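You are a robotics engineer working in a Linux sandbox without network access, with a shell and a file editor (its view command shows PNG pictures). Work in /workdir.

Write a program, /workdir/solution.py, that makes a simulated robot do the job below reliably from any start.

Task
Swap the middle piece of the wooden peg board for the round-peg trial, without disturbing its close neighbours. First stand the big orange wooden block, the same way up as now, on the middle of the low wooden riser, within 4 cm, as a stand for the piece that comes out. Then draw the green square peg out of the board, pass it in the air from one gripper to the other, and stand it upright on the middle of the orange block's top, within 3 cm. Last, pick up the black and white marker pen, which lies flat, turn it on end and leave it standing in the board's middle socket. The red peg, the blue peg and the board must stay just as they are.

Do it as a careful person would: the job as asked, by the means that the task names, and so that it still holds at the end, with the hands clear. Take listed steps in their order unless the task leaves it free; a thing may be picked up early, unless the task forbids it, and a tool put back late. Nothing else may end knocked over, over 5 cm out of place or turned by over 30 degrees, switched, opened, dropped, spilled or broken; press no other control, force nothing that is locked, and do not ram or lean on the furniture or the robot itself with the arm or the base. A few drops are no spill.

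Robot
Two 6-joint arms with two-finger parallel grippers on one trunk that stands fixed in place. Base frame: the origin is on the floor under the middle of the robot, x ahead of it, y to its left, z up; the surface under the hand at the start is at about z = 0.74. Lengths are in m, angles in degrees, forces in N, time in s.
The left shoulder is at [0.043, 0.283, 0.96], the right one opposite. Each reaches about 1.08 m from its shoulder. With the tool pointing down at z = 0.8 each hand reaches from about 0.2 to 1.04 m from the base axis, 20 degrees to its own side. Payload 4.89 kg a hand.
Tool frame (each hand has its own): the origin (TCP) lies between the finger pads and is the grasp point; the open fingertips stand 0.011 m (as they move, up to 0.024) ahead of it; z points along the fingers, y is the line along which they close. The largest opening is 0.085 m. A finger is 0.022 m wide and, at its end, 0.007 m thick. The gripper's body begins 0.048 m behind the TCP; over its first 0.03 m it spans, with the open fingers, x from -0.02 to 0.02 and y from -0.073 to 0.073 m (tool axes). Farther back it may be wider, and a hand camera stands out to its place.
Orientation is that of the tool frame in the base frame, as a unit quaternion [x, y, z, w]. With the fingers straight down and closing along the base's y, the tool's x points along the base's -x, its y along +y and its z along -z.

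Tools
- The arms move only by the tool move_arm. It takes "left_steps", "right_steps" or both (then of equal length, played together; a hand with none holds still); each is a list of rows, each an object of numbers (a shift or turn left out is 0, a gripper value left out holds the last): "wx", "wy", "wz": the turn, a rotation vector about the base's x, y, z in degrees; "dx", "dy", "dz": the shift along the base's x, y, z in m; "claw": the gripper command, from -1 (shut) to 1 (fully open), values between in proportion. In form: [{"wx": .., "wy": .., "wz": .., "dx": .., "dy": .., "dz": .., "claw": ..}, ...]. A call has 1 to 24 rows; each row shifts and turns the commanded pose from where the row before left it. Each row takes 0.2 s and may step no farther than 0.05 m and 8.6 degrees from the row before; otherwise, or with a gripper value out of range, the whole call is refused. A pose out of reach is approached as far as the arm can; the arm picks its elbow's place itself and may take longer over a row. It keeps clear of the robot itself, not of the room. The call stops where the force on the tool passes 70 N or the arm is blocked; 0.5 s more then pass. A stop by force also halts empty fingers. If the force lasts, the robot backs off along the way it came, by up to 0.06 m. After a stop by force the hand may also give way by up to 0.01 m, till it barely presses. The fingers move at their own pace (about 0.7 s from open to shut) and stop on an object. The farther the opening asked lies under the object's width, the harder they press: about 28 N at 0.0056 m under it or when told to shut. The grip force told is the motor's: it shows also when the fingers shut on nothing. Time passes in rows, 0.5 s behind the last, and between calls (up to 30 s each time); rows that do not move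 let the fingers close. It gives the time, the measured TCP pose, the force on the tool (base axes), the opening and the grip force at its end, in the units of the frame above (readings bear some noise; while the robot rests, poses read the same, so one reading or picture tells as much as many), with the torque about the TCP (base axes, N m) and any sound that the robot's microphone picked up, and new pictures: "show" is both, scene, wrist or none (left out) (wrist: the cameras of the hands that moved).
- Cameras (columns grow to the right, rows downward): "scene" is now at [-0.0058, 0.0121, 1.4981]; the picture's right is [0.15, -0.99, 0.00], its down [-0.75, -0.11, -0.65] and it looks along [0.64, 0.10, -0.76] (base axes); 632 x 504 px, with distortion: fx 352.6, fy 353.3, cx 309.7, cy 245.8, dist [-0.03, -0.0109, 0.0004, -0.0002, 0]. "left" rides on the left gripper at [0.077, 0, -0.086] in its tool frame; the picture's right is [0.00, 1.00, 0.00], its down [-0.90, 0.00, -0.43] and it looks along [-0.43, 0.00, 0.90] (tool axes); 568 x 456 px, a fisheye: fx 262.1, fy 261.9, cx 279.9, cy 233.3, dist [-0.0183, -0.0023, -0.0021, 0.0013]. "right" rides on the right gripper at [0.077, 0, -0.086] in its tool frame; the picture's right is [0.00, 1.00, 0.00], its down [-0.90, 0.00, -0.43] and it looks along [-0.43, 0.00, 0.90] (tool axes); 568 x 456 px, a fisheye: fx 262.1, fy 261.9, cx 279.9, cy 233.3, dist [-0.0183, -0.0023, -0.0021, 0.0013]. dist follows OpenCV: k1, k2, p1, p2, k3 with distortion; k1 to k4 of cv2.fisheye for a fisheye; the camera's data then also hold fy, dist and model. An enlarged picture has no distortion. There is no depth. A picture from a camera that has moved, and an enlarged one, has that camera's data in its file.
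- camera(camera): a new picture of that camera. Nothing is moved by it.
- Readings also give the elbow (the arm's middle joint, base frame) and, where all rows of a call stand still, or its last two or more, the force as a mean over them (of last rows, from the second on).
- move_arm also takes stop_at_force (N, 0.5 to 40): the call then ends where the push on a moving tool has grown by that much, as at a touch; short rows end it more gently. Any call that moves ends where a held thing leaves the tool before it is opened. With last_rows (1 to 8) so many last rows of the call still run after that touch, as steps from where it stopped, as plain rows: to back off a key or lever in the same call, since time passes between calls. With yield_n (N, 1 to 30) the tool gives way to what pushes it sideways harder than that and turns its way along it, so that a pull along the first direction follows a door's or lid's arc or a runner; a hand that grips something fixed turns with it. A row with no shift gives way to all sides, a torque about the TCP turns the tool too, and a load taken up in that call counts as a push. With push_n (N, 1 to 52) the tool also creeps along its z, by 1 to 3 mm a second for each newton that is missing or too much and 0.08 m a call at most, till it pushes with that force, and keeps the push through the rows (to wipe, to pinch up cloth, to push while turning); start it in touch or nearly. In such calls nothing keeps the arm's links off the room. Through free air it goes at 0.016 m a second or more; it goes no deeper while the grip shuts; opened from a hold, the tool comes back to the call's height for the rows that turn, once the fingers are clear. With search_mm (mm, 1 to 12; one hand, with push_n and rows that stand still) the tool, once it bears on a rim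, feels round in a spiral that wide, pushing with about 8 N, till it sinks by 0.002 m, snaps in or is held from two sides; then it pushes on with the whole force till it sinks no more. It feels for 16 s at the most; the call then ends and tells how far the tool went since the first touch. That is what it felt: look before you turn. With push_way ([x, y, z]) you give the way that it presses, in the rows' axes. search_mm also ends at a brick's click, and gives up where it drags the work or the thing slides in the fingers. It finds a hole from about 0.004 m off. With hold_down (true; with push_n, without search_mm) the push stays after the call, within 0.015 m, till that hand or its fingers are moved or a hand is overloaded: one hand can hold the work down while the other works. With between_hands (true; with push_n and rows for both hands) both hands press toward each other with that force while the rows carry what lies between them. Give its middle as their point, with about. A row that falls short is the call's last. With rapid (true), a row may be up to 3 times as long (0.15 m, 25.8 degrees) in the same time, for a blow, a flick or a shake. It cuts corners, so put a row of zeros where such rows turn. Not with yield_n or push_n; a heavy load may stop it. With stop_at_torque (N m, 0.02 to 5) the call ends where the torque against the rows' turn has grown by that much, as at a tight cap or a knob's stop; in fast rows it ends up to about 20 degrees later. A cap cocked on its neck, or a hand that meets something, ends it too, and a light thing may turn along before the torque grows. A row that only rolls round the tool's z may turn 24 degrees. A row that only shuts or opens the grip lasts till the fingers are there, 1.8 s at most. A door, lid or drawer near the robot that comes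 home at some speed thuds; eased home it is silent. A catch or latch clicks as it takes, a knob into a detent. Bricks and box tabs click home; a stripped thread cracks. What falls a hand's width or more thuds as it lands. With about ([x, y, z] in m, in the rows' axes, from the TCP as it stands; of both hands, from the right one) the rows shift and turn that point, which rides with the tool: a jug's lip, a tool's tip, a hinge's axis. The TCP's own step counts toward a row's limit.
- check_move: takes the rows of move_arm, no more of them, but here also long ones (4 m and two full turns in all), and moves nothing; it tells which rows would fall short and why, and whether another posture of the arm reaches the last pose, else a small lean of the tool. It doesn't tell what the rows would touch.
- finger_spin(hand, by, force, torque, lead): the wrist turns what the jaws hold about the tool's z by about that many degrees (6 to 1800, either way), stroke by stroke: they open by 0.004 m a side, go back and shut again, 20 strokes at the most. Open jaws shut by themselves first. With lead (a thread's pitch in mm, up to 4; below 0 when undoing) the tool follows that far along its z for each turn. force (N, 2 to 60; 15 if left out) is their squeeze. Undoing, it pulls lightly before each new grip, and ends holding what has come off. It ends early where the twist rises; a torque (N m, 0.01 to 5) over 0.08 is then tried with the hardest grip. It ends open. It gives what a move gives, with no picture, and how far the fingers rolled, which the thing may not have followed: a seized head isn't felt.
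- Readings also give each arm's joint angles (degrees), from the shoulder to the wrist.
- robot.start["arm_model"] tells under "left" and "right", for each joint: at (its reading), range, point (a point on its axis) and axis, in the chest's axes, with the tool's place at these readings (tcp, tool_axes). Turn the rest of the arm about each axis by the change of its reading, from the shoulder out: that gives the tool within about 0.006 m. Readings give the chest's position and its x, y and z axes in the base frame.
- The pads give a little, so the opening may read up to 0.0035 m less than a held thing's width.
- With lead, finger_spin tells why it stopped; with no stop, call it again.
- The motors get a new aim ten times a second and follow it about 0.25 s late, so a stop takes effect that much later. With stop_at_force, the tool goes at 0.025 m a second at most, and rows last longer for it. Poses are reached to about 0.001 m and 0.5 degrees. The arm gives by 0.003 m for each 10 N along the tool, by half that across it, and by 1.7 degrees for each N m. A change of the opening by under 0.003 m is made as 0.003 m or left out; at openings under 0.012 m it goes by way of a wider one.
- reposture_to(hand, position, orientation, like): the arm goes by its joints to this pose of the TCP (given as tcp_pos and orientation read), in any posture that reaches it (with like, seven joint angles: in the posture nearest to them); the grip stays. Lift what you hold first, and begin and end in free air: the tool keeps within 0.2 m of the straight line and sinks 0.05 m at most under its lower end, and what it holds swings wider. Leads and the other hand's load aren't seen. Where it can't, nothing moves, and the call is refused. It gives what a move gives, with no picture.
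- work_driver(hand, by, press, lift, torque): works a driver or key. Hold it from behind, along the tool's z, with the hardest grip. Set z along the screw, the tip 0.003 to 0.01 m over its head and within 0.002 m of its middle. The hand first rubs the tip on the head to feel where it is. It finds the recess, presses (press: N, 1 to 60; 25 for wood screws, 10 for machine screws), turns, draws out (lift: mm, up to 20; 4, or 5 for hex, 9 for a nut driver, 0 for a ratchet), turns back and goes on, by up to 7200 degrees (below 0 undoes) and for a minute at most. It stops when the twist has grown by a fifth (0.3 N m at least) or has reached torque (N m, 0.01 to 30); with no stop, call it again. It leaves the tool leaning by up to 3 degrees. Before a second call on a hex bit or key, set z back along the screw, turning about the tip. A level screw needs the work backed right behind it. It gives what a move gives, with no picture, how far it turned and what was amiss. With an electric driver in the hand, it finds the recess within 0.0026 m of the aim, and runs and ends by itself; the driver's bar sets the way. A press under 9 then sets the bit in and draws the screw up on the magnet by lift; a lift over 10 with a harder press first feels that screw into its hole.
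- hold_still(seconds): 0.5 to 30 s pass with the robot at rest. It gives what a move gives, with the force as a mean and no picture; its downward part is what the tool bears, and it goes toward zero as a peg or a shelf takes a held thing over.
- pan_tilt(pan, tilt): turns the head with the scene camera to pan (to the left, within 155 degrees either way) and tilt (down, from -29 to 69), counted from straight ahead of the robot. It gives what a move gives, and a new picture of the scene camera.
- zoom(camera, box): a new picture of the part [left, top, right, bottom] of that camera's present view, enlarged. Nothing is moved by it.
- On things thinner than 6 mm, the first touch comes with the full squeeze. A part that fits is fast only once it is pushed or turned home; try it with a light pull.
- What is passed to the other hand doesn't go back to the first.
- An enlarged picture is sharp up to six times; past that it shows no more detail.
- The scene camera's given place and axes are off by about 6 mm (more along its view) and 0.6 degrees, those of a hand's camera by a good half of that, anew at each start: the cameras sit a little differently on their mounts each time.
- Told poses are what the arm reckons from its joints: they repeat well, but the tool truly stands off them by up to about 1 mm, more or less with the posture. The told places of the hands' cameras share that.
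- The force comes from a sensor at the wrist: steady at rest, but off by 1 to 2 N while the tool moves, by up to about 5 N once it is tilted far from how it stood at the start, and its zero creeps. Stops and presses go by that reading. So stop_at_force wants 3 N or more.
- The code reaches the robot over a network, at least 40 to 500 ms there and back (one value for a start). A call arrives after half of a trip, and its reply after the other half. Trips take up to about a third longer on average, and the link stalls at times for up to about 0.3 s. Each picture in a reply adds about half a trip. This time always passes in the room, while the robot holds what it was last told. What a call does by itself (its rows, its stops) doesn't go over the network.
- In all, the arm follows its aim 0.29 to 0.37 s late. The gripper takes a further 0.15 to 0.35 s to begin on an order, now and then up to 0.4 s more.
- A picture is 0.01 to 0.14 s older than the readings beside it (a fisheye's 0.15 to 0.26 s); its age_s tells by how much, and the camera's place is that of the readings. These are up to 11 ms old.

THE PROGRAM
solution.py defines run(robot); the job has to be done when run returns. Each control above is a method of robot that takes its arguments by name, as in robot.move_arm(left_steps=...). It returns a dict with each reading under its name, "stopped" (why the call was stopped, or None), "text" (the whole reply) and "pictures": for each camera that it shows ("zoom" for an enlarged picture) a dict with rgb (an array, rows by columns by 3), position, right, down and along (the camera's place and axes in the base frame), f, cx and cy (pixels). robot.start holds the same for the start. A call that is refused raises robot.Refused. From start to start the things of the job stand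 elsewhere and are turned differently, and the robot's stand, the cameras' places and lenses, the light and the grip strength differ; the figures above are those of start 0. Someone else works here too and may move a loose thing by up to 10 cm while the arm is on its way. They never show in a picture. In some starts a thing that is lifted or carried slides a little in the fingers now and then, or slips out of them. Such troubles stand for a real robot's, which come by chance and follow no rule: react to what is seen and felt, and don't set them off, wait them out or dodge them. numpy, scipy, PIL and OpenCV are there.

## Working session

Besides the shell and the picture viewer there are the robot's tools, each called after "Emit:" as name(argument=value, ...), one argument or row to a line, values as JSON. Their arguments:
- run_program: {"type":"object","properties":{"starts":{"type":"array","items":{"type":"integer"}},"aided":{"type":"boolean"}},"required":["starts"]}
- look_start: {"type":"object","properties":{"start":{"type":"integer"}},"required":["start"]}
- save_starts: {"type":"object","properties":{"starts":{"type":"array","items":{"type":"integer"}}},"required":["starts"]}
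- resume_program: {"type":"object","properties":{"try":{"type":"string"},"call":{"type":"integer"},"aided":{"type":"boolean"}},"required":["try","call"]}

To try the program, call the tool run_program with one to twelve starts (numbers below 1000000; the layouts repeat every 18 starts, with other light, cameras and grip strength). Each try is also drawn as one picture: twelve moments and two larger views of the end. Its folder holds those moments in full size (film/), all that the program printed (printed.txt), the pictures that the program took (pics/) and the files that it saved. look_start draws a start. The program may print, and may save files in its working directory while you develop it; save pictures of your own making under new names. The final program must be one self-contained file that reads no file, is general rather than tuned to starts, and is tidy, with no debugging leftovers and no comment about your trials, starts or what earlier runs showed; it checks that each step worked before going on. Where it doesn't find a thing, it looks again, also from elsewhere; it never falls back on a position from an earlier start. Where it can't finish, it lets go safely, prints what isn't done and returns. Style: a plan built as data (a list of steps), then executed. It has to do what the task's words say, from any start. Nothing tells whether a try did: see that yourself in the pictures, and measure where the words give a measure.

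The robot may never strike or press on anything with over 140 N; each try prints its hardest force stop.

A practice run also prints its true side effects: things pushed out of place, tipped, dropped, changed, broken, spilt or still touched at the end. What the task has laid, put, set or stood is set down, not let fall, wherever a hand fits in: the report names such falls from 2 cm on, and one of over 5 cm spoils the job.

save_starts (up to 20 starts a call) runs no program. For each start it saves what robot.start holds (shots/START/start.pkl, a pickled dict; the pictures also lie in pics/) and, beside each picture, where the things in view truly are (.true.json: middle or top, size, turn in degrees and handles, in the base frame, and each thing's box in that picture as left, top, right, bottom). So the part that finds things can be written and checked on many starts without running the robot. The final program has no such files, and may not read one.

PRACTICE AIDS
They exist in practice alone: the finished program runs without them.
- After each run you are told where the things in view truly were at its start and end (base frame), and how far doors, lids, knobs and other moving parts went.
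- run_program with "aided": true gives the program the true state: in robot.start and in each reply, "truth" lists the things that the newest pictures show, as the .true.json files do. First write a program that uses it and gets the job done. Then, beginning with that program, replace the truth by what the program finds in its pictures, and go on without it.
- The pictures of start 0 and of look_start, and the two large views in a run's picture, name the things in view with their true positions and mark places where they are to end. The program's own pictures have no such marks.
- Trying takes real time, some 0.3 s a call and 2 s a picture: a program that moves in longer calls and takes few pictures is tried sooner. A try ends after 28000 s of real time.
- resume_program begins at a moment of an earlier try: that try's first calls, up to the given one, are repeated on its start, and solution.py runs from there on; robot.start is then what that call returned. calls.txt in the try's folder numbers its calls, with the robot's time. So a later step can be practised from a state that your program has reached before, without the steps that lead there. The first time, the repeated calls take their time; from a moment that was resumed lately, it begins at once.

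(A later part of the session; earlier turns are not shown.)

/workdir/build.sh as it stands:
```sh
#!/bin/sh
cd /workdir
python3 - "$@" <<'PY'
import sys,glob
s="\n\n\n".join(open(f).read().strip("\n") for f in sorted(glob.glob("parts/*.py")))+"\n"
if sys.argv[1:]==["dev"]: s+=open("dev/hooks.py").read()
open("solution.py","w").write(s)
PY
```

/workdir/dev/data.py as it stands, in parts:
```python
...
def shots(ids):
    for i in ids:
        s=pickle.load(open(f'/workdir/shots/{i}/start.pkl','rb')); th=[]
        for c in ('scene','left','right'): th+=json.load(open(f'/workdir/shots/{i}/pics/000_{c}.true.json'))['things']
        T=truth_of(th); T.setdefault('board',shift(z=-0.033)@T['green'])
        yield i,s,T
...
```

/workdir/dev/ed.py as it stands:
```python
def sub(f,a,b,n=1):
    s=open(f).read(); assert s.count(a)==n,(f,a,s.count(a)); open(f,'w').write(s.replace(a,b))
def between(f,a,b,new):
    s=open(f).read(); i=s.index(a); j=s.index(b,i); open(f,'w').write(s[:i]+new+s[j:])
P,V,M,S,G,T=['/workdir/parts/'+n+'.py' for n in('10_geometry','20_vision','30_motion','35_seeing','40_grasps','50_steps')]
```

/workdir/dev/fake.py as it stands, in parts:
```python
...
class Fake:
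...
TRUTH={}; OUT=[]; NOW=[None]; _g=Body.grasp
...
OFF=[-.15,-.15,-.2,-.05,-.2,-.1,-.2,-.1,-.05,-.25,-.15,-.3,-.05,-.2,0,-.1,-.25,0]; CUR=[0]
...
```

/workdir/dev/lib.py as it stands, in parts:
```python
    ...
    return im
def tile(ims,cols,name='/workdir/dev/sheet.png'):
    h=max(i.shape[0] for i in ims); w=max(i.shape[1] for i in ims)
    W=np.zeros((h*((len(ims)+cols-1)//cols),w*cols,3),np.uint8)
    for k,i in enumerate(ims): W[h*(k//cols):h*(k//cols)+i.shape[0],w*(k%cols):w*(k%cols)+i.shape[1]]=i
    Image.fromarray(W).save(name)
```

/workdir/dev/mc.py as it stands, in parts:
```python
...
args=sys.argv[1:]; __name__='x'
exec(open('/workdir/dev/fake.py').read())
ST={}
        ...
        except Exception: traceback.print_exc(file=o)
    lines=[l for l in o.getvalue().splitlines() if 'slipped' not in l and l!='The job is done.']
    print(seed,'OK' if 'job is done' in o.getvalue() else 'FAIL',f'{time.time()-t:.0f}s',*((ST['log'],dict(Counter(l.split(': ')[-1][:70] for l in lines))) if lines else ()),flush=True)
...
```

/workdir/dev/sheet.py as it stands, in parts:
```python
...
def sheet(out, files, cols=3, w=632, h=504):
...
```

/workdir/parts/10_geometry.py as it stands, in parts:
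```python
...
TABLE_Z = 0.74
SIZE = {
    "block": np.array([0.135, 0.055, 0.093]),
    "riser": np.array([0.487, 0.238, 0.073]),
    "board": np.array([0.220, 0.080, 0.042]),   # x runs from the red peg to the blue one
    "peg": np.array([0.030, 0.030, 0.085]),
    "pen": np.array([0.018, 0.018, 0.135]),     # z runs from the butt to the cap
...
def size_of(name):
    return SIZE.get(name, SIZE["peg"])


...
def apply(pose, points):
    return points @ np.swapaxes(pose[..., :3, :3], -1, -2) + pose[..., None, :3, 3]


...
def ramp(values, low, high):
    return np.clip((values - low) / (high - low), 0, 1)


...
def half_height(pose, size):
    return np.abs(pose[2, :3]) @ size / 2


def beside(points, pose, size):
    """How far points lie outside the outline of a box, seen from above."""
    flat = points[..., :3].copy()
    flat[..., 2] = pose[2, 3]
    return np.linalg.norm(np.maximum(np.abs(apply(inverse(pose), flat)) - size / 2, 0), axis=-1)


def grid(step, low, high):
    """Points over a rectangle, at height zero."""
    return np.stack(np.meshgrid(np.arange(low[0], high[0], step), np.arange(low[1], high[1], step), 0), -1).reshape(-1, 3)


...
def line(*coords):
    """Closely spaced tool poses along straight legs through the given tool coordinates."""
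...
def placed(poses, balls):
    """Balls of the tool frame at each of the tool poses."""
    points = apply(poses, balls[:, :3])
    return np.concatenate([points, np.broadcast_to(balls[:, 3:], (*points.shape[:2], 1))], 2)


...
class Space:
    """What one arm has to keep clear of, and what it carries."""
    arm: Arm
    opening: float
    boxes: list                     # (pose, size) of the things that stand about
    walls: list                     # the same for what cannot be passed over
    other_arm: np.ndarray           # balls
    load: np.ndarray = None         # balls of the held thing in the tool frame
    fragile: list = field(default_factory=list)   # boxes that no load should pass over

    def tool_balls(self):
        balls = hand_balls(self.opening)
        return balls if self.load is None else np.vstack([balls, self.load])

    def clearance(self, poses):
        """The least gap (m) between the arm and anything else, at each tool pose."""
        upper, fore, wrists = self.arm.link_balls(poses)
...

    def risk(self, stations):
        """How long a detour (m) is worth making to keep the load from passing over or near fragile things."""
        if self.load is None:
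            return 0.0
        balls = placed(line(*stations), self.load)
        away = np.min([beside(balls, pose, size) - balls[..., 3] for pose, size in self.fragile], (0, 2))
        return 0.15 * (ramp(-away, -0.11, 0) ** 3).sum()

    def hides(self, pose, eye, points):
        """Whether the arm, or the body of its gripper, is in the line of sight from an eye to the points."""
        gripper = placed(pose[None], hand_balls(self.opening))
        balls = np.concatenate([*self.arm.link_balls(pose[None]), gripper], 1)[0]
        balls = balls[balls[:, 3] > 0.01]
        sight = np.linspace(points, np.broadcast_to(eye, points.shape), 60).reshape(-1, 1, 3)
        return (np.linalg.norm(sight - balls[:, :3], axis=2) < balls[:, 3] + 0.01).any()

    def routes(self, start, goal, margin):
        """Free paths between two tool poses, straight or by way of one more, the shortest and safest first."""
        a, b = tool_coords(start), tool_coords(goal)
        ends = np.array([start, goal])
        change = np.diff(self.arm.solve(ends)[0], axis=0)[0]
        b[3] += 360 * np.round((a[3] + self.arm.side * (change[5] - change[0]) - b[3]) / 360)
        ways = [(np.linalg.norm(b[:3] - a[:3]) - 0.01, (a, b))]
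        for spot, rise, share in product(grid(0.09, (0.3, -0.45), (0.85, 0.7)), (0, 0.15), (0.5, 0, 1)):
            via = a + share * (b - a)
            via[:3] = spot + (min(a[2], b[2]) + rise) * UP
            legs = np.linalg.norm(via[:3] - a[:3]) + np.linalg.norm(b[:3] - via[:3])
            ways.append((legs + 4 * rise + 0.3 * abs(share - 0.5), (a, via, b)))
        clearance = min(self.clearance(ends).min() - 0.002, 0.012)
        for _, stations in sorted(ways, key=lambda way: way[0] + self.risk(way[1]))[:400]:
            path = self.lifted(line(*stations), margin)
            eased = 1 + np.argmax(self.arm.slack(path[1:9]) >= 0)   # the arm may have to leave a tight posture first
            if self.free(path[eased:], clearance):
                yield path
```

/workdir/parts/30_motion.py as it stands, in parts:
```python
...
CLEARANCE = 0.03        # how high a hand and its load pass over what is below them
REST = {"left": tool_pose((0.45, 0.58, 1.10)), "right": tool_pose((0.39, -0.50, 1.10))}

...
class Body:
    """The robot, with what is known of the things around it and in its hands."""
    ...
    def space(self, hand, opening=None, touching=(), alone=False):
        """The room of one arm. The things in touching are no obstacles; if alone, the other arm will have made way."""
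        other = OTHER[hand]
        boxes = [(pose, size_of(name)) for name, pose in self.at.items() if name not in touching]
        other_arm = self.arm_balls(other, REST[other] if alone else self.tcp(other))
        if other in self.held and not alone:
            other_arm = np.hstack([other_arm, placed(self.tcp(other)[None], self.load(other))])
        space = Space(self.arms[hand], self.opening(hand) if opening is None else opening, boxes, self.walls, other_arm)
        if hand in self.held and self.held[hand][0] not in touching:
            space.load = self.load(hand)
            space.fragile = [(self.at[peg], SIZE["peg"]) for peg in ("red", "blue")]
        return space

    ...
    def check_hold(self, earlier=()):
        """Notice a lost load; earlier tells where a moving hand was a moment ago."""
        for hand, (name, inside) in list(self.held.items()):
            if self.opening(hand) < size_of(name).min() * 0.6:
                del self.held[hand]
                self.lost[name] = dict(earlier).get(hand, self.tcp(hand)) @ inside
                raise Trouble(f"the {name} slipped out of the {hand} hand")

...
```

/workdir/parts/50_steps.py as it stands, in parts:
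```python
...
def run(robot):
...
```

```bash
cd /workdir && sed -i 's/raise Trouble(f"the {name} slipped/raise Trouble(f"the {name} slipped/' parts/30_motion.py && (python3 dev/fake.py 0 1 2 3 4 5 6 7 8 > dev/a.txt & python3 dev/fake.py 9 10 11 12 13 14 15 16 17 > dev/b.txt; wait); cat dev/a.txt dev/b.txt | tr -d '\n' | sed 's/==/\n/g; s/The job is done.//g; s/ [0-9]s//g; s/hid //g' | tr -s ' ' | sed -E 's/(sl[0-9]+) \[[^]]*\] ([|FT])/\1 \2/g' | cut -c1-250; ./build.sh dev
```

```text
 0 g:bR [-52. -0.] sl29 | p:bR [-70. -0.] sl51 | g:gR [-90. -12.] sl50 | m:rR [ 20. -12.] sl35 | p:gL [-50. 65.] sl52 | g:pL [-84. -45.] sl32 | p:pL [-90. 45.] sl36 False clr 0.022 calls 99 clock 141 cpu 8.4
 1 g:bR [ 33. -18.] sl48 | p:bR [-110. -18.] sl37 | g:gL [ 90. -12.] sl58 | m:lL [ 80. -12.] sl27 | p:gR [20. 65.] sl62 | g:pR [-166. -45.] sl22 | p:pR [90. 45.] sl33 False clr 0.022 calls 101 clock 147 cpu 7.6
 2 g:bR [ 78. -18.] sl40 | p:bR [120. -18.] sl36 | g:gL [ 90. -12.] sl54 | m:lL [ 70. -12.] sl46 | p:gR [10. 65.] sl63 | g:pL [-101. -45.] sl32 | p:pL [-90. 45.] sl36 False clr 0.022 calls 101 clock 141 cpu 8.1
 3 g:bL [-37. -18.] sl60 | p:bL [120. -18.] sl33 | g:gR [-90. -12.] sl48 | m:rR [ 0. -12.] sl68 | p:gL [-10. 65.] sl58 | g:pL [-87. -45.] sl28 | p:pL [-90. 45.] sl34 False clr 0.022 calls 100 clock 142 cpu 7.2
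 4 g:bR [ 48. -18.] sl41 | p:bR [130. -18.] sl36 | g:gR [-90. -12.] sl63 | m:rR [-80. -12.] sl32 | p:gL [-50. 65.] sl40 | g:pL [ 25. -45.] sl29 | p:pL [-90. 45.] sl34 False clr 0.022 calls 100 clock 142 cpu 7.3
 5 g:bR [57. -0.] sl33 | p:bR [30. -0.] sl48 | g:gL [ 90. -12.] sl54 | m:lL [ 10. -12.] sl59 | p:gR [20. 65.] sl63 | g:pL [ 70. -45.] sl25 | p:pL [-90. 45.] sl34 False clr 0.022 calls 99 clock 142 cpu 8.8
 6 g:bR [ 61. -18.] sl52 | p:bR [-140. -18.] sl29 | g:gL [ 90. -12.] sl61 | m:lL [ 10. -12.] sl66 | p:gR [30. 65.] sl51 | g:pL [-55. -45.] sl54 | p:pL [-90. 45.] sl34 False clr 0.022 calls 100 clock 142 cpu 7.7
 7 g:bL [ 13. -44.] sl57 | p:bL [130. -44.] sl27 | g:gR [-90. -12.] sl45 | m:rR [-80. -12.] sl32 | p:gL [-50. 65.] sl37 | g:pL [-21. -45.] sl47 | p:pL [-90. 45.] sl34 False clr 0.022 calls 100 clock 142 cpu 5.8
 8 g:bL [ 13. -36.] sl50 | p:bL [140. -36.] sl23 | g:gR [-90. -12.] sl31 | m:rR [ 0. -12.] sl73 | p:gL [-30. 65.] sl50 | g:pL [ 90. -45.] sl48 | p:pL [90. 45.] sl33 False clr 0.022 calls 102 clock 141 cpu 5.6
 9 g:bR [-102. -0.] sl38 | p:bR [-120. -0.] sl43 | g:gL [ 90. -12.] sl49 | m:lL [ -0. -12.] sl68 | p:gR [-10. 65.] sl63 | g:pL [-128. -45.] sl25 | p:pL [-90. 45.] sl38 False clr 0.022 calls 100 clock 145 cpu 6.5
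 10 g:bR [ 93. -18.] sl31 | p:bR [150. -18.] sl29 | g:gL [ 90. -12.] sl55 | m:lL [ 70. -12.] sl52 | p:gR [-10. 65.] sl58 | g:pL [ 70. -45.] sl20 | p:pL [-90. 45.] sl36 False clr 0.022 calls 102 clock 146 cpu 7.7
 11 g:bR [-55. -0.] sl29 | p:bR [-70. -0.] sl30 | g:gL [ 90. -12.] sl55 | m:lL [ 10. -12.] sl61 | p:gR [-0. 65.] sl63 | g:pL [ -3. -45.] sl37 | p:pL [-90. 45.] sl36 False clr 0.022 calls 100 clock 140 cpu 7.4
 12 g:bL [ 13. -28.] sl37 | p:bL [130. -28.] sl33 | g:gR [-90. -12.] sl47 | m:rR [-80. -12.] sl32 | p:gL [-40. 65.] sl46 | g:pL [-126. -45.] sl22 | p:pL [-90. 45.] sl34 False clr 0.022 calls 99 clock 142 cpu 6.7
 13 g:bR [ 94. -36.] sl50 | p:bR [-140. -36.] sl23 | g:gL [ 90. -12.] sl67 | m:lL [ 70. -12.] sl46 | p:gR [40. 65.] sl45 | g:pL [ 12. -45.] sl68 | p:pL [-90. 45.] sl33 False clr 0.022 calls 102 clock 146 cpu 6.9
 14 g:bL [-71. -36.] sl58 | p:bL [130. -36.] sl27 | g:gR [-90. -12.] sl52 | m:rR [-70. -12.] sl46 | p:gL [-40. 65.] sl51 | g:pL [ 59. -45.] sl25 | p:pL [90. 45.] sl37 False clr 0.022 calls 99 clock 143 cpu 7.9
 15 g:bL [ 13. -44.] sl57 | p:bL [130. -44.] sl28 | g:gR [-90. -12.] sl43 | m:rR [-80. -12.] sl32 | p:gL [-50. 65.] sl37 | g:pL [ 42. -45.] sl60 | p:pL [-90. 45.] sl34 False clr 0.022 calls 100 clock 138 cpu 5.6
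 16 g:bR [ 13. -18.] sl66 | p:bR [-140. -18.] sl27 | g:gL [ 90. -12.] sl63 | m:lL [ 10. -12.] sl71 | p:gR [30. 65.] sl53 | g:pR [151. -45.] sl30 | p:pR [90. 45.] sl34 False clr 0.022 calls 102 clock 145 cpu 8.0
 17 g:bL [ 13. -44.] sl56 | p:bL [130. -44.] sl29 | g:gR [-90. -12.] sl40 | m:rR [-60. -12.] sl66 | p:gL [-40. 65.] sl44 | g:pL [-111. -45.] sl32 | p:pL [-90. 45.] sl34 False clr 0.022 calls 100 clock 142 cpu 6.9
```

```bash
cd /workdir && cat > dev/t_paths.py <<'EOF'
import sys,io,contextlib
__name__='x'
exec(open('/workdir/dev/fake.py').read())
from PIL import Image
IM=[None]; S=300
def px(p): return (int((0.7-p[1])*S),int((1.15-p[0])*S))
def box(im,P,size,c):
    pts=apply(P,np.array([(x*size[0]/2,y*size[1]/2,0) for x,y in((1,1),(1,-1),(-1,-1),(-1,1))])); cv2.polylines(im,[np.array([px(p) for p in pts])],True,c,1)
_tr=Body.travel
def travel(s,h,path):
    if h in s.held:
        n,i=s.held[h]; c={'block':(255,140,0),'green':(0,160,0) if s.taker else (0,200,200),'pen':(0,0,0)}[n]
        for P in path@i: cv2.circle(IM[0],px(P[:3,3]),1+int((P[2,3]-half_height(P,size_of(n))-TABLE_Z)/.05),c,1)
    return _tr(s,h,path)
Body.travel=travel
ims=[]
for i,s,T in shots(range(18)):
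    CUR[0]=i; TRUTH.clear(); TRUTH.update(T); im=IM[0]=np.full((290,370,3),255,np.uint8)
    for n in('board','riser','block','red','blue'): box(im,T[n],size_of(n),(120,120,120))
    cv2.line(im,px((.2,-.325+OFF[i])),px((1.15,-.325+OFF[i])),(255,0,0)); cv2.putText(im,str(i),(5,20),0,.6,(0,0,0))
    dx=T['riser'][0,3]-.896 if i not in(5,9) else 0
    for p in((.725,.521),(.666,.653),(.83,.545),(.874,.56),(.475,.74)): cv2.drawMarker(im,px((p[0]+dx,p[1]+OFF[i])),(255,0,255),markerSize=8)
    with contextlib.redirect_stdout(io.StringIO()): run(Fake(s))
    ims.append(im)
Image.fromarray(np.vstack([np.hstack((ims+[ims[0]*0]*2)[k:k+5]) for k in range(0,20,5)])).save('dev/sheet.png')
EOF
python3 dev/t_paths.py
```

```text
(no output)
```

View /workdir/dev/sheet.png

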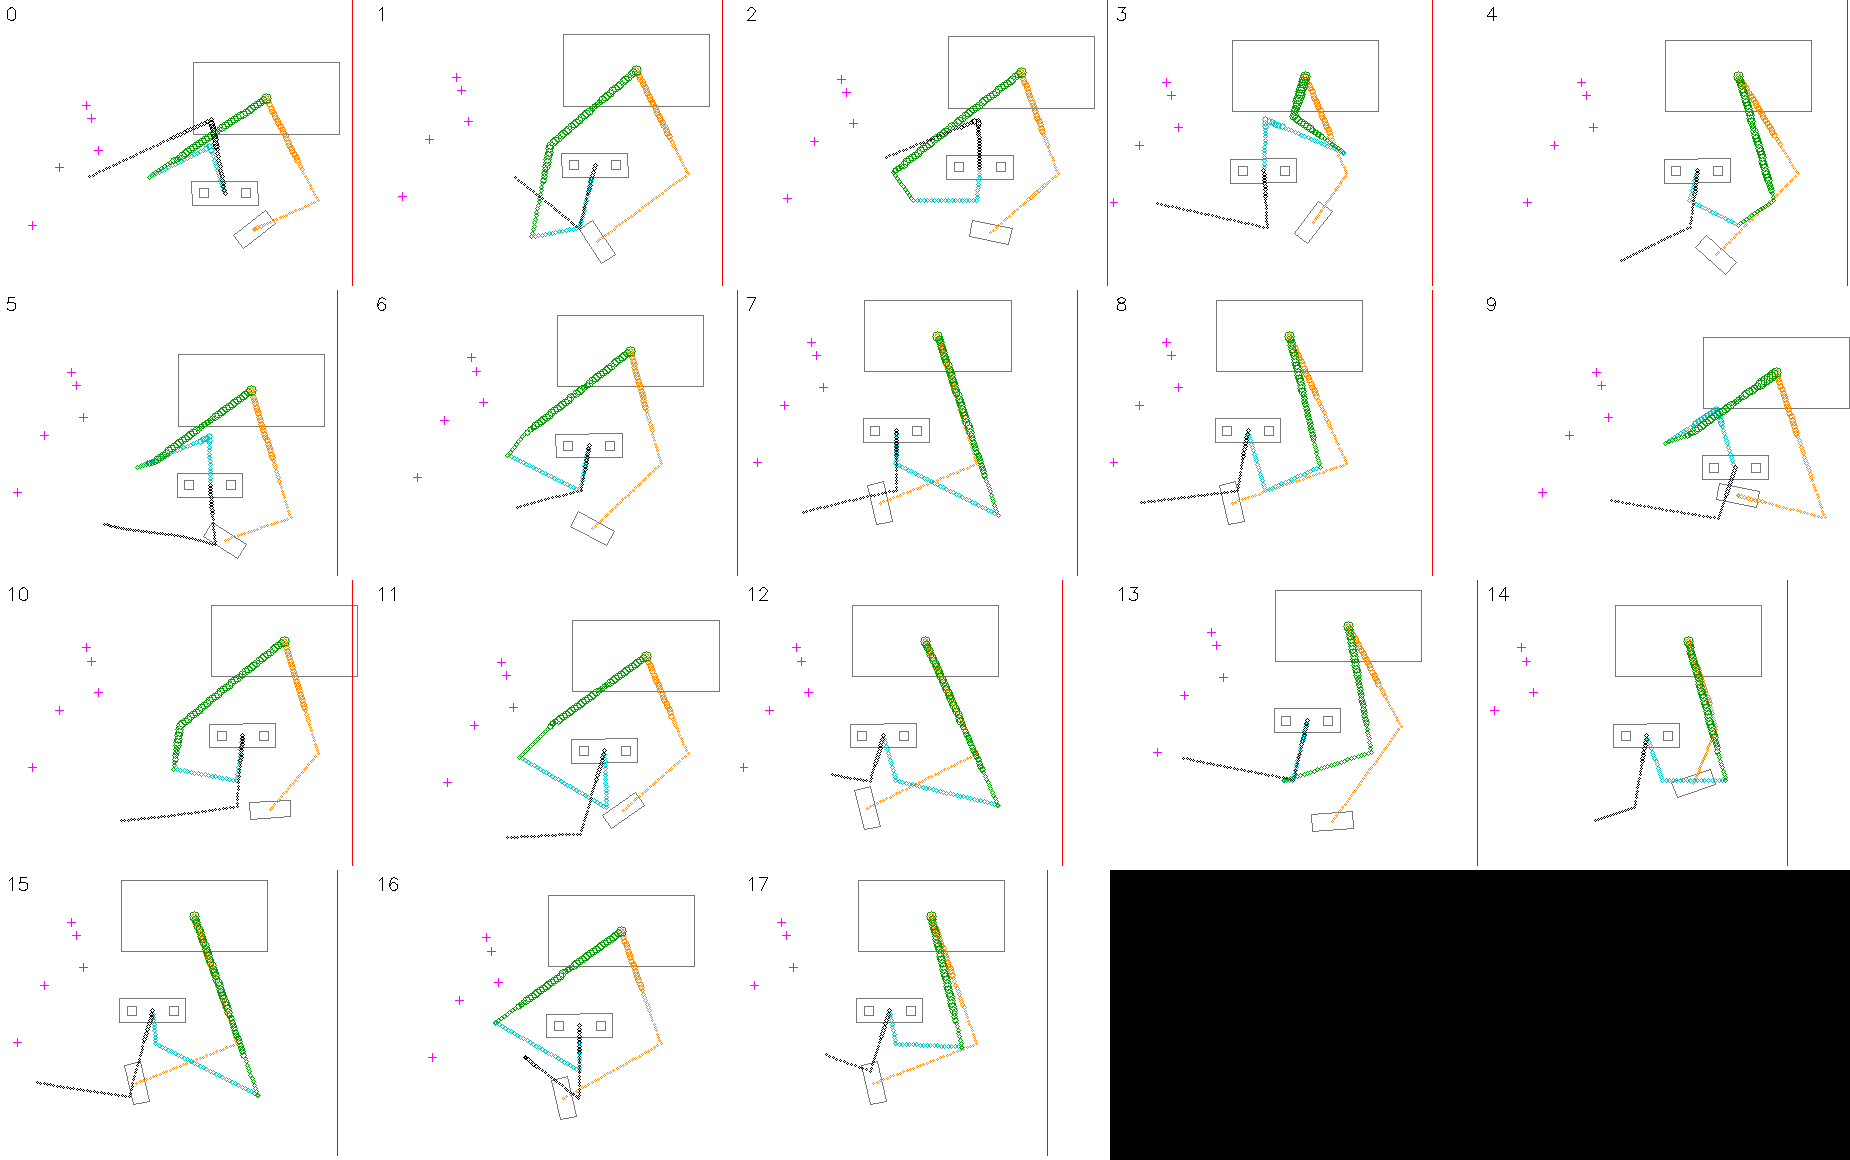

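```bash
cd /workdir && python3 - <<'EOF'
exec(open('dev/ed.py').read())
between(P,'''    def risk(self, stations):''','''    def hides(''','''    def risk(self, stations):
        """How long a detour (m) is worth making to keep the load from passing over or near the hazards."""
        if self.load is None:
            return 0.0
        balls = placed(line(*stations), self.load)
        return sum(weight * (ramp((balls[..., 3] - beside(balls, pose, size)).max(1), -0.11, 0) ** 3).sum()
                   for weight, pose, size in self.hazards)

''')
sub(P,'''    fragile: list = field(default_factory=list)   # boxes that no load should pass over''','''    hazards: list = ()              # (weight, pose, size) of what a falling load should not hit''')
sub(M,'''space.fragile = [(self.at[peg], SIZE["peg"]) for peg in ("red", "blue")]''','''space.hazards = [(weight, self.at[name], size_of(name)) for name, weight in HAZARDS.items()]''')
sub(M,'''REST = {''','''HAZARDS = {"red": 0.1, "blue": 0.1, "riser": 0.03}
REST = {''')
sub(P,'grid(0.09, (0.3, -0.45), (0.85, 0.7))','grid(0.08, (0.34, -0.45), (0.85, 0.7))')
EOF
python3 dev/t_paths.py; python3 -c "
from PIL import Image
i=Image.open('/workdir/dev/sheet.png'); i.resize((i.width*2//3,i.height*2//3),Image.LANCZOS).save('/workdir/dev/sheet.png')"; ./build.sh dev
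```

```text
(no output)
```

View /workdir/dev/sheet.png

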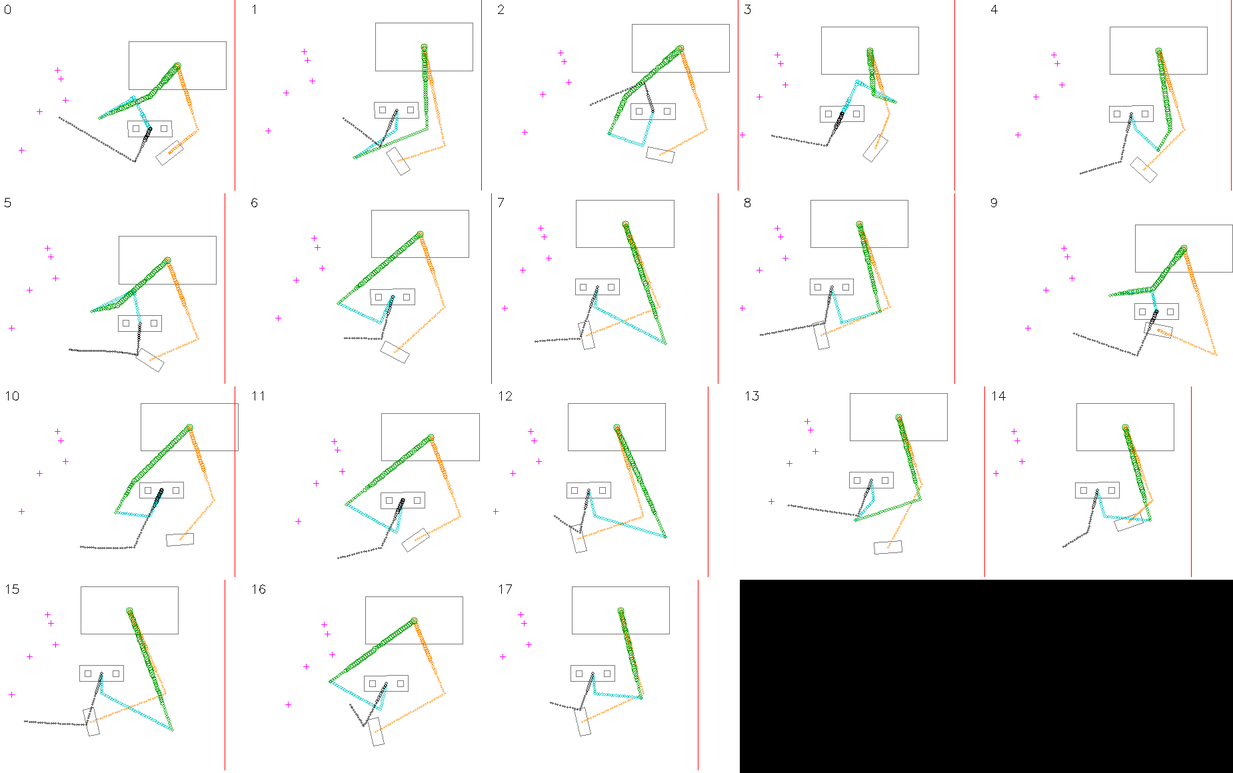

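```bash
cd /workdir && sed -i 's/HAZARDS = {"red": 0.1, "blue": 0.1, "riser": 0.03}/HAZARDS = {"red": 0.2, "blue": 0.2, "riser": 0.04}     # what a load is kept away from, and how much so/' parts/30_motion.py && ./build.sh dev && python3 -c "import ast;ast.parse(open('solution.py').read())"
```

```text
(no output)
```

Emit:
run_program(
  starts=[407,412,413,414,415,416,417,418,419,420,421,422],
  aided=true,
)

```text
start 407: the program ran to its end; ended at 687 s after 382 calls; force stops 0; side effects: none; picture: runs/013_start407/film.png
truly, at the start (base frame, m): wooden block middle [0.382, -0.145, 0.786], turned -55.0 degrees; wooden riser top [0.896, -0.22, 0.813], turned -90.0 degrees; green square peg middle [0.58, -0.082, 0.794], turned -90.0 degrees; marker pen middle [0.291, 0.241, 0.749], turned 177.0 degrees; middle peg socket top [0.58, -0.082, 0.752], turned -90.0 degrees; red square peg middle [0.58, -0.012, 0.794], turned -90.0 degrees; blue square peg middle [0.58, -0.152, 0.794], turned -90.0 degrees; peg board middle [0.58, -0.082, 0.761], turned -90.0 degrees; loose 5 mm hex key middle [0.725, 0.222, 0.742], turned -65.0 degrees; dark hex key middle [0.666, 0.354, 0.741], turned 15.0 degrees; 4 mm hex key middle [0.828, 0.243, 0.749], turned -101.0 degrees; 6 mm hex key middle [0.832, 0.244, 0.749], turned -101.0 degrees; thin hex key middle [0.475, 0.44, 0.741], turned 97.0 degrees; 7 mm hex key middle [0.835, 0.251, 0.746], turned -101.0 degrees; 8 mm hex key middle [0.843, 0.261, 0.746], turned -101.0 degrees; hex key holder middle [0.874, 0.26, 0.755], turned -101.0 degrees
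truly, at the end (base frame, m): wooden block middle [0.896, -0.218, 0.859], turned 40.0 degrees; wooden riser top [0.896, -0.22, 0.813], turned -90.0 degrees; green square peg middle [0.898, -0.22, 0.948], turned 50.0 degrees; marker pen middle [0.582, -0.081, 0.819], turned -94.0 degrees; middle peg socket top [0.589, -0.083, 0.752], turned -85.0 degrees; red square peg middle [0.582, -0.014, 0.794], turned -85.0 degrees; blue square peg middle [0.595, -0.153, 0.794], turned -85.0 degrees; thin hex key middle [0.475, 0.44, 0.741], turned 97.0 degrees; socket screw middle [0.66, 0.62, 0.779], turned to 0.0 degrees (shut 0.0, open 270.0); wooden cube middle [0.56, 0.76, 0.765], turned -78.0 degrees
truly, parts that move: socket screw turns from 0 (shut) to 270 (open) degrees: 0 at the start, 0 to 0 on the way, 0 at the end

start 412: the program ran to its end; ended at 431 s after 239 calls; force stops 0; side effects: none; picture: runs/013_start412/film.png
truly, at the start (base frame, m): wooden block middle [0.389, 0.054, 0.786], turned 13.0 degrees; wooden riser top [0.946, -0.138, 0.813], turned -90.0 degrees; green square peg middle [0.63, 0.001, 0.794], turned -90.0 degrees; marker pen middle [0.525, 0.183, 0.749], turned 151.0 degrees; middle peg socket top [0.63, 0.001, 0.752], turned -90.0 degrees; red square peg middle [0.63, 0.071, 0.794], turned -90.0 degrees; blue square peg middle [0.63, -0.069, 0.794], turned -90.0 degrees; loose 5 mm hex key middle [0.775, 0.272, 0.742], turned -65.0 degrees; dark hex key middle [0.716, 0.404, 0.741], turned 15.0 degrees; peg board middle [0.63, 0.001, 0.761], turned -90.0 degrees; 4 mm hex key middle [0.878, 0.293, 0.749], turned -101.0 degrees; 6 mm hex key middle [0.882, 0.294, 0.749], turned -101.0 degrees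; 7 mm hex key middle [0.885, 0.301, 0.746], turned -101.0 degrees; thin hex key middle [0.525, 0.49, 0.741], turned 97.0 degrees; 8 mm hex key middle [0.893, 0.311, 0.746], turned -101.0 degrees; hex key holder middle [0.924, 0.31, 0.755], turned -101.0 degrees
truly, at the end (base frame, m): wooden block middle [0.948, -0.137, 0.859], turned -140.0 degrees; wooden riser top [0.946, -0.138, 0.813], turned -90.0 degrees; green square peg middle [0.947, -0.136, 0.948], turned -40.0 degrees; marker pen middle [0.632, 0.002, 0.819], turned 113.0 degrees; middle peg socket top [0.63, 0.001, 0.752], turned -90.0 degrees; red square peg middle [0.63, 0.071, 0.794], turned -90.0 degrees; blue square peg middle [0.63, -0.069, 0.794], turned -90.0 degrees; thin hex key middle [0.525, 0.49, 0.741], turned 97.0 degrees; wooden cube middle [0.61, 0.81, 0.765], turned -78.0 degrees
truly, parts that move: socket screw turns from 0 (shut) to 270 (open) degrees: 0 at the start, 0 to 0 on the way, 0 at the end

start 413: the program ran to its end; ended at 406 s after 203 calls; force stops 0; side effects: none; picture: runs/013_start413/film.png
truly, at the start (base frame, m): wooden block middle [0.439, 0.254, 0.786], turned 13.0 degrees; wooden riser top [0.996, 0.062, 0.813], turned -90.0 degrees; green square peg middle [0.68, 0.201, 0.794], turned -90.0 degrees; marker pen middle [0.534, 0.413, 0.749], turned -111.0 degrees; middle peg socket top [0.68, 0.201, 0.752], turned -90.0 degrees; red square peg middle [0.68, 0.271, 0.794], turned -90.0 degrees; blue square peg middle [0.68, 0.131, 0.794], turned -90.0 degrees; loose 5 mm hex key middle [0.825, 0.521, 0.742], turned -65.0 degrees; peg board middle [0.68, 0.201, 0.761], turned -90.0 degrees; thin hex key middle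 [0.575, 0.74, 0.741], turned 97.0 degrees; dark hex key middle [0.766, 0.653, 0.741], turned 15.0 degrees
truly, at the end (base frame, m): wooden block middle [0.995, 0.061, 0.859], turned 130.0 degrees; wooden riser top [0.996, 0.062, 0.813], turned -90.0 degrees; green square peg middle [0.996, 0.062, 0.948], turned -40.0 degrees; marker pen middle [0.678, 0.201, 0.819], turned -85.0 degrees; middle peg socket top [0.68, 0.201, 0.752], turned -90.0 degrees; red square peg middle [0.68, 0.271, 0.794], turned -90.0 degrees; blue square peg middle [0.68, 0.131, 0.794], turned -90.0 degrees; thin hex key middle [0.575, 0.74, 0.741], turned 97.0 degrees

start 414: the program ran to its end; ended at 368 s after 190 calls; force stops 0; side effects: none; picture: runs/013_start414/film.png
truly, at the start (base frame, m): wooden block middle [0.386, -0.149, 0.786], turned -52.0 degrees; wooden riser top [0.821, -0.188, 0.813], turned -90.0 degrees; green square peg middle [0.505, -0.05, 0.794], turned -90.0 degrees; marker pen middle [0.561, 0.401, 0.749], turned -84.0 degrees; middle peg socket top [0.505, -0.05, 0.752], turned -90.0 degrees; red square peg middle [0.505, 0.02, 0.794], turned -90.0 degrees; blue square peg middle [0.505, -0.12, 0.794], turned -90.0 degrees; peg board middle [0.505, -0.05, 0.761], turned -90.0 degrees; wooden riser middle [0.821, -0.188, 0.776], turned -90.0 degrees; loose 5 mm hex key middle [0.725, 0.371, 0.742], turned -65.0 degrees
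truly, at the end (base frame, m): wooden block middle [0.822, -0.189, 0.859], turned -70.0 degrees; wooden riser top [0.821, -0.188, 0.813], turned -90.0 degrees; green square peg middle [0.822, -0.189, 0.948], turned -19.0 degrees; marker pen middle [0.503, -0.05, 0.819], turned -86.0 degrees; middle peg socket top [0.505, -0.05, 0.752], turned -90.0 degrees; red square peg middle [0.505, 0.02, 0.794], turned -90.0 degrees; blue square peg middle [0.505, -0.12, 0.794], turned -90.0 degrees; thin hex key middle [0.475, 0.59, 0.741], turned 97.0 degrees; dark hex key middle [0.666, 0.503, 0.741], turned 15.0 degrees
truly, parts that move: socket screw turns from 0 (shut) to 270 (open) degrees: 0 at the start, 0 to 0 on the way, 0 at the end

start 415: the program ran to its end; ended at 392 s after 199 calls; force stops 0; side effects: none; picture: runs/013_start415/film.png
truly, at the start (base frame, m): wooden block middle [0.344, -0.057, 0.786], turned -147.0 degrees; wooden riser top [0.915, -0.188, 0.813], turned -90.0 degrees; green square peg middle [0.599, -0.05, 0.794], turned -90.0 degrees; marker pen middle [0.557, 0.216, 0.749], turned -166.0 degrees; middle peg socket top [0.599, -0.05, 0.752], turned -90.0 degrees; red square peg middle [0.599, 0.02, 0.794], turned -90.0 degrees; blue square peg middle [0.599, -0.12, 0.794], turned -90.0 degrees; wooden riser middle [0.915, -0.188, 0.776], turned -90.0 degrees; loose 5 mm hex key middle [0.775, 0.371, 0.742], turned -65.0 degrees; peg board middle [0.599, -0.05, 0.761], turned -90.0 degrees
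truly, at the end (base frame, m): wooden block middle [0.916, -0.189, 0.859], turned 69.0 degrees; wooden riser top [0.915, -0.188, 0.813], turned -90.0 degrees; green square peg middle [0.92, -0.19, 0.948], turned -170.0 degrees; marker pen middle [0.598, -0.049, 0.819], turned -86.0 degrees; middle peg socket top [0.599, -0.05, 0.752], turned -90.0 degrees; red square peg middle [0.599, 0.02, 0.794], turned -90.0 degrees; blue square peg middle [0.599, -0.12, 0.794], turned -90.0 degrees; thin hex key middle [0.525, 0.59, 0.741], turned 97.0 degrees

start 416: the program ran to its end; ended at 448 s after 217 calls; force stops 0; side effects: none; picture: runs/013_start416/film.png
truly, at the start (base frame, m): wooden block middle [0.375, -0.136, 0.786], turned 78.0 degrees; wooden riser top [0.908, -0.238, 0.813], turned -90.0 degrees; green square peg middle [0.592, -0.1, 0.794], turned -90.0 degrees; marker pen middle [0.626, 0.212, 0.749], turned -101.0 degrees; middle peg socket top [0.592, -0.1, 0.752], turned -90.0 degrees; red square peg middle [0.592, -0.03, 0.794], turned -90.0 degrees; blue square peg middle [0.592, -0.17, 0.794], turned -90.0 degrees; peg board middle [0.592, -0.1, 0.761], turned -90.0 degrees
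truly, at the end (base frame, m): wooden block middle [0.909, -0.239, 0.859], turned 130.0 degrees; wooden riser top [0.908, -0.238, 0.813], turned -90.0 degrees; green square peg middle [0.913, -0.24, 0.948], turned 20.0 degrees; marker pen middle [0.591, -0.099, 0.819], turned -86.0 degrees; middle peg socket top [0.592, -0.1, 0.752], turned -90.0 degrees; red square peg middle [0.592, -0.03, 0.794], turned -90.0 degrees; blue square peg middle [0.592, -0.17, 0.794], turned -90.0 degrees; thin hex key middle [0.525, 0.54, 0.741], turned 97.0 degrees
truly, parts that move: socket screw turns from 0 (shut) to 270 (open) degrees: 0 at the start, 0 to 0 on the way, 0 at the end

start 417: the program ran to its end; ended at 340 s after 192 calls; force stops 0; side effects: none; picture: runs/013_start417/film.png
truly, at the start (base frame, m): wooden block middle [0.409, 0.022, 0.786], turned 143.0 degrees; wooden riser top [0.896, 0.049, 0.813], turned -90.0 degrees; green square peg middle [0.58, 0.187, 0.794], turned -90.0 degrees; marker pen middle [0.471, 0.54, 0.749], turned -87.0 degrees; middle peg socket top [0.58, 0.187, 0.752], turned -90.0 degrees; red square peg middle [0.58, 0.257, 0.794], turned -90.0 degrees; blue square peg middle [0.58, 0.117, 0.794], turned -90.0 degrees; peg board middle [0.58, 0.187, 0.761], turned -90.0 degrees; loose 5 mm hex key middle [0.725, 0.471, 0.742], turned -65.0 degrees; dark hex key middle [0.666, 0.603, 0.741], turned 15.0 degrees; thin hex key middle [0.475, 0.69, 0.741], turned 97.0 degrees; wooden riser middle [0.896, 0.049, 0.776], turned -90.0 degrees
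truly, at the end (base frame, m): wooden block middle [0.899, 0.049, 0.859], turned -50.0 degrees; wooden riser top [0.896, 0.049, 0.813], turned -90.0 degrees; green square peg middle [0.898, 0.05, 0.948], turned -29.0 degrees; marker pen middle [0.578, 0.187, 0.819], turned -85.0 degrees; middle peg socket top [0.58, 0.187, 0.752], turned -90.0 degrees; red square peg middle [0.58, 0.257, 0.794], turned -90.0 degrees; blue square peg middle [0.58, 0.117, 0.794], turned -90.0 degrees; dark hex key middle [0.666, 0.603, 0.741], turned 15.0 degrees
truly, parts that move: socket screw turns from 0 (shut) to 270 (open) degrees: 0 at the start, 0 to 0 on the way, 0 at the end

start 418: the program ran to its end; ended at 338 s after 192 calls; force stops 0; side effects: none; picture: runs/013_start418/film.png
truly, at the start (base frame, m): wooden block middle [0.301, -0.088, 0.786], turned 48.0 degrees; wooden riser top [0.896, -0.163, 0.813], turned -90.0 degrees; green square peg middle [0.58, -0.025, 0.794], turned -90.0 degrees; marker pen middle [0.281, 0.228, 0.749], turned -155.0 degrees; middle peg socket top [0.58, -0.025, 0.752], turned -90.0 degrees; red square peg middle [0.58, 0.045, 0.794], turned -90.0 degrees; blue square peg middle [0.58, -0.095, 0.794], turned -90.0 degrees; peg board middle [0.58, -0.025, 0.761], turned -90.0 degrees
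truly, at the end (base frame, m): wooden block middle [0.898, -0.163, 0.859], turned 130.0 degrees; wooden riser top [0.896, -0.163, 0.813], turned -90.0 degrees; green square peg middle [0.899, -0.164, 0.948], turned -50.0 degrees; marker pen middle [0.581, -0.024, 0.819], turned -95.0 degrees; middle peg socket top [0.58, -0.025, 0.752], turned -90.0 degrees; red square peg middle [0.58, 0.045, 0.794], turned -90.0 degrees; blue square peg middle [0.58, -0.095, 0.794], turned -90.0 degrees; thin hex key middle [0.475, 0.54, 0.741], turned 97.0 degrees; dark hex key middle [0.666, 0.453, 0.741], turned 15.0 degrees
truly, parts that move: socket screw turns from 0 (shut) to 270 (open) degrees: 0 at the start, 0 to 0 on the way, 0 at the end

start 419: the program ran to its end; ended at 324 s after 191 calls; force stops 0; side effects: none; picture: runs/013_start419/film.png
truly, at the start (base frame, m): wooden block middle [0.316, -0.05, 0.786], turned 57.0 degrees; wooden riser top [0.815, -0.138, 0.813], turned -90.0 degrees; green square peg middle [0.499, 0.0, 0.794], turned -90.0 degrees; marker pen middle [0.369, 0.351, 0.749], turned -110.0 degrees; middle peg socket top [0.499, 0.0, 0.752], turned -90.0 degrees; red square peg middle [0.499, 0.07, 0.794], turned -90.0 degrees; blue square peg middle [0.499, -0.07, 0.794], turned -90.0 degrees; loose 5 mm hex key middle [0.725, 0.421, 0.742], turned -65.0 degrees; 4 mm hex key middle [0.828, 0.443, 0.749], turned -101.0 degrees; dark hex key middle [0.666, 0.553, 0.741], turned 15.0 degrees; 6 mm hex key middle [0.832, 0.444, 0.749], turned -101.0 degrees; 7 mm hex key middle [0.836, 0.45, 0.746], turned -101.0 degrees; hex key holder middle [0.874, 0.46, 0.755], turned -101.0 degrees; 8 mm hex key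 middle [0.843, 0.461, 0.747], turned -101.0 degrees; wooden riser middle [0.815, -0.138, 0.776], turned -90.0 degrees; peg board middle [0.499, 0.0, 0.761], turned -90.0 degrees
truly, at the end (base frame, m): wooden block middle [0.815, -0.138, 0.859], turned 30.0 degrees; wooden riser top [0.815, -0.138, 0.813], turned -90.0 degrees; green square peg middle [0.816, -0.14, 0.948], turned -170.0 degrees; marker pen middle [0.499, 0.0, 0.819], turned -95.0 degrees; middle peg socket top [0.499, 0.0, 0.752], turned -90.0 degrees; red square peg middle [0.499, 0.07, 0.794], turned -90.0 degrees; blue square peg middle [0.499, -0.07, 0.794], turned -90.0 degrees; thin hex key middle [0.475, 0.64, 0.741], turned 97.0 degrees; dark hex key middle [0.666, 0.553, 0.741], turned 15.0 degrees

start 420: the program ran to its end; ended at 397 s after 188 calls; force stops 0; side effects: none; picture: runs/013_start420/film.png
truly, at the start (base frame, m): wooden block middle [0.354, -0.042, 0.786], turned 61.0 degrees; wooden riser top [0.946, -0.168, 0.813], turned -90.0 degrees; green square peg middle [0.63, -0.03, 0.794], turned -90.0 degrees; marker pen middle [0.425, 0.209, 0.749], turned 125.0 degrees; middle peg socket top [0.63, -0.03, 0.752], turned -90.0 degrees; red square peg middle [0.63, 0.04, 0.794], turned -90.0 degrees; blue square peg middle [0.63, -0.1, 0.794], turned -90.0 degrees; peg board middle [0.63, -0.03, 0.761], turned -90.0 degrees; loose 5 mm hex key middle [0.775, 0.321, 0.742], turned -65.0 degrees; dark hex key middle [0.716, 0.453, 0.741], turned 15.0 degrees
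truly, at the end (base frame, m): wooden block middle [0.945, -0.167, 0.859], turned -140.0 degrees; wooden riser top [0.946, -0.168, 0.813], turned -90.0 degrees; green square peg middle [0.947, -0.166, 0.948], turned -150.0 degrees; marker pen middle [0.631, -0.029, 0.819], turned -94.0 degrees; middle peg socket top [0.63, -0.03, 0.752], turned -90.0 degrees; red square peg middle [0.63, 0.04, 0.794], turned -90.0 degrees; blue square peg middle [0.63, -0.1, 0.794], turned -90.0 degrees; thin hex key middle [0.525, 0.54, 0.741], turned 97.0 degrees
truly, parts that move: socket screw turns from 0 (shut) to 270 (open) degrees: 0 at the start, 0 to 0 on the way, 0 at the end

start 421: the program ran to its end; ended at 571 s after 317 calls; force stops 0; side effects: none; picture: runs/013_start421/film.png
truly, at the start (base frame, m): wooden block middle [0.439, 0.232, 0.786], turned 13.0 degrees; wooden riser top [0.996, 0.04, 0.813], turned -90.0 degrees; green square peg middle [0.68, 0.179, 0.794], turned -90.0 degrees; marker pen middle [0.409, 0.489, 0.749], turned 159.0 degrees; middle peg socket top [0.68, 0.179, 0.752], turned -90.0 degrees; red square peg middle [0.68, 0.249, 0.794], turned -90.0 degrees; blue square peg middle [0.68, 0.109, 0.794], turned -90.0 degrees
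truly, at the end (base frame, m): wooden block middle [0.995, 0.04, 0.859], turned -50.0 degrees; wooden riser top [0.996, 0.04, 0.813], turned -90.0 degrees; green square peg middle [0.996, 0.04, 0.948], turned 50.0 degrees; marker pen middle [0.681, 0.179, 0.819], turned -95.0 degrees; middle peg socket top [0.68, 0.179, 0.752], turned -90.0 degrees; red square peg middle [0.68, 0.249, 0.794], turned -90.0 degrees; blue square peg middle [0.68, 0.109, 0.794], turned -90.0 degrees

start 422: the program ran to its end; ended at 475 s after 239 calls; force stops 0; side effects: none; picture: runs/013_start422/film.png
truly, at the start (base frame, m): wooden block middle [0.439, 0.293, 0.786], turned 13.0 degrees; wooden riser top [0.996, 0.101, 0.813], turned -90.0 degrees; green square peg middle [0.68, 0.24, 0.794], turned -90.0 degrees; marker pen middle [0.441, 0.595, 0.749], turned 90.0 degrees; middle peg socket top [0.68, 0.24, 0.752], turned -90.0 degrees; red square peg middle [0.68, 0.31, 0.794], turned -90.0 degrees; blue square peg middle [0.68, 0.17, 0.794], turned -90.0 degrees; peg board middle [0.68, 0.24, 0.761], turned -90.0 degrees; thin hex key middle [0.575, 0.69, 0.741], turned 97.0 degrees
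truly, at the end (base frame, m): wooden block middle [0.994, 0.102, 0.859], turned 140.0 degrees; wooden riser top [0.996, 0.101, 0.813], turned -90.0 degrees; green square peg middle [0.994, 0.101, 0.948], turned -30.0 degrees; marker pen middle [0.678, 0.239, 0.819], turned -67.0 degrees; middle peg socket top [0.68, 0.24, 0.752], turned -90.0 degrees; red square peg middle [0.68, 0.31, 0.794], turned -90.0 degrees; blue square peg middle [0.68, 0.17, 0.794], turned -90.0 degrees; thin hex key middle [0.575, 0.69, 0.741], turned 97.0 degrees
```

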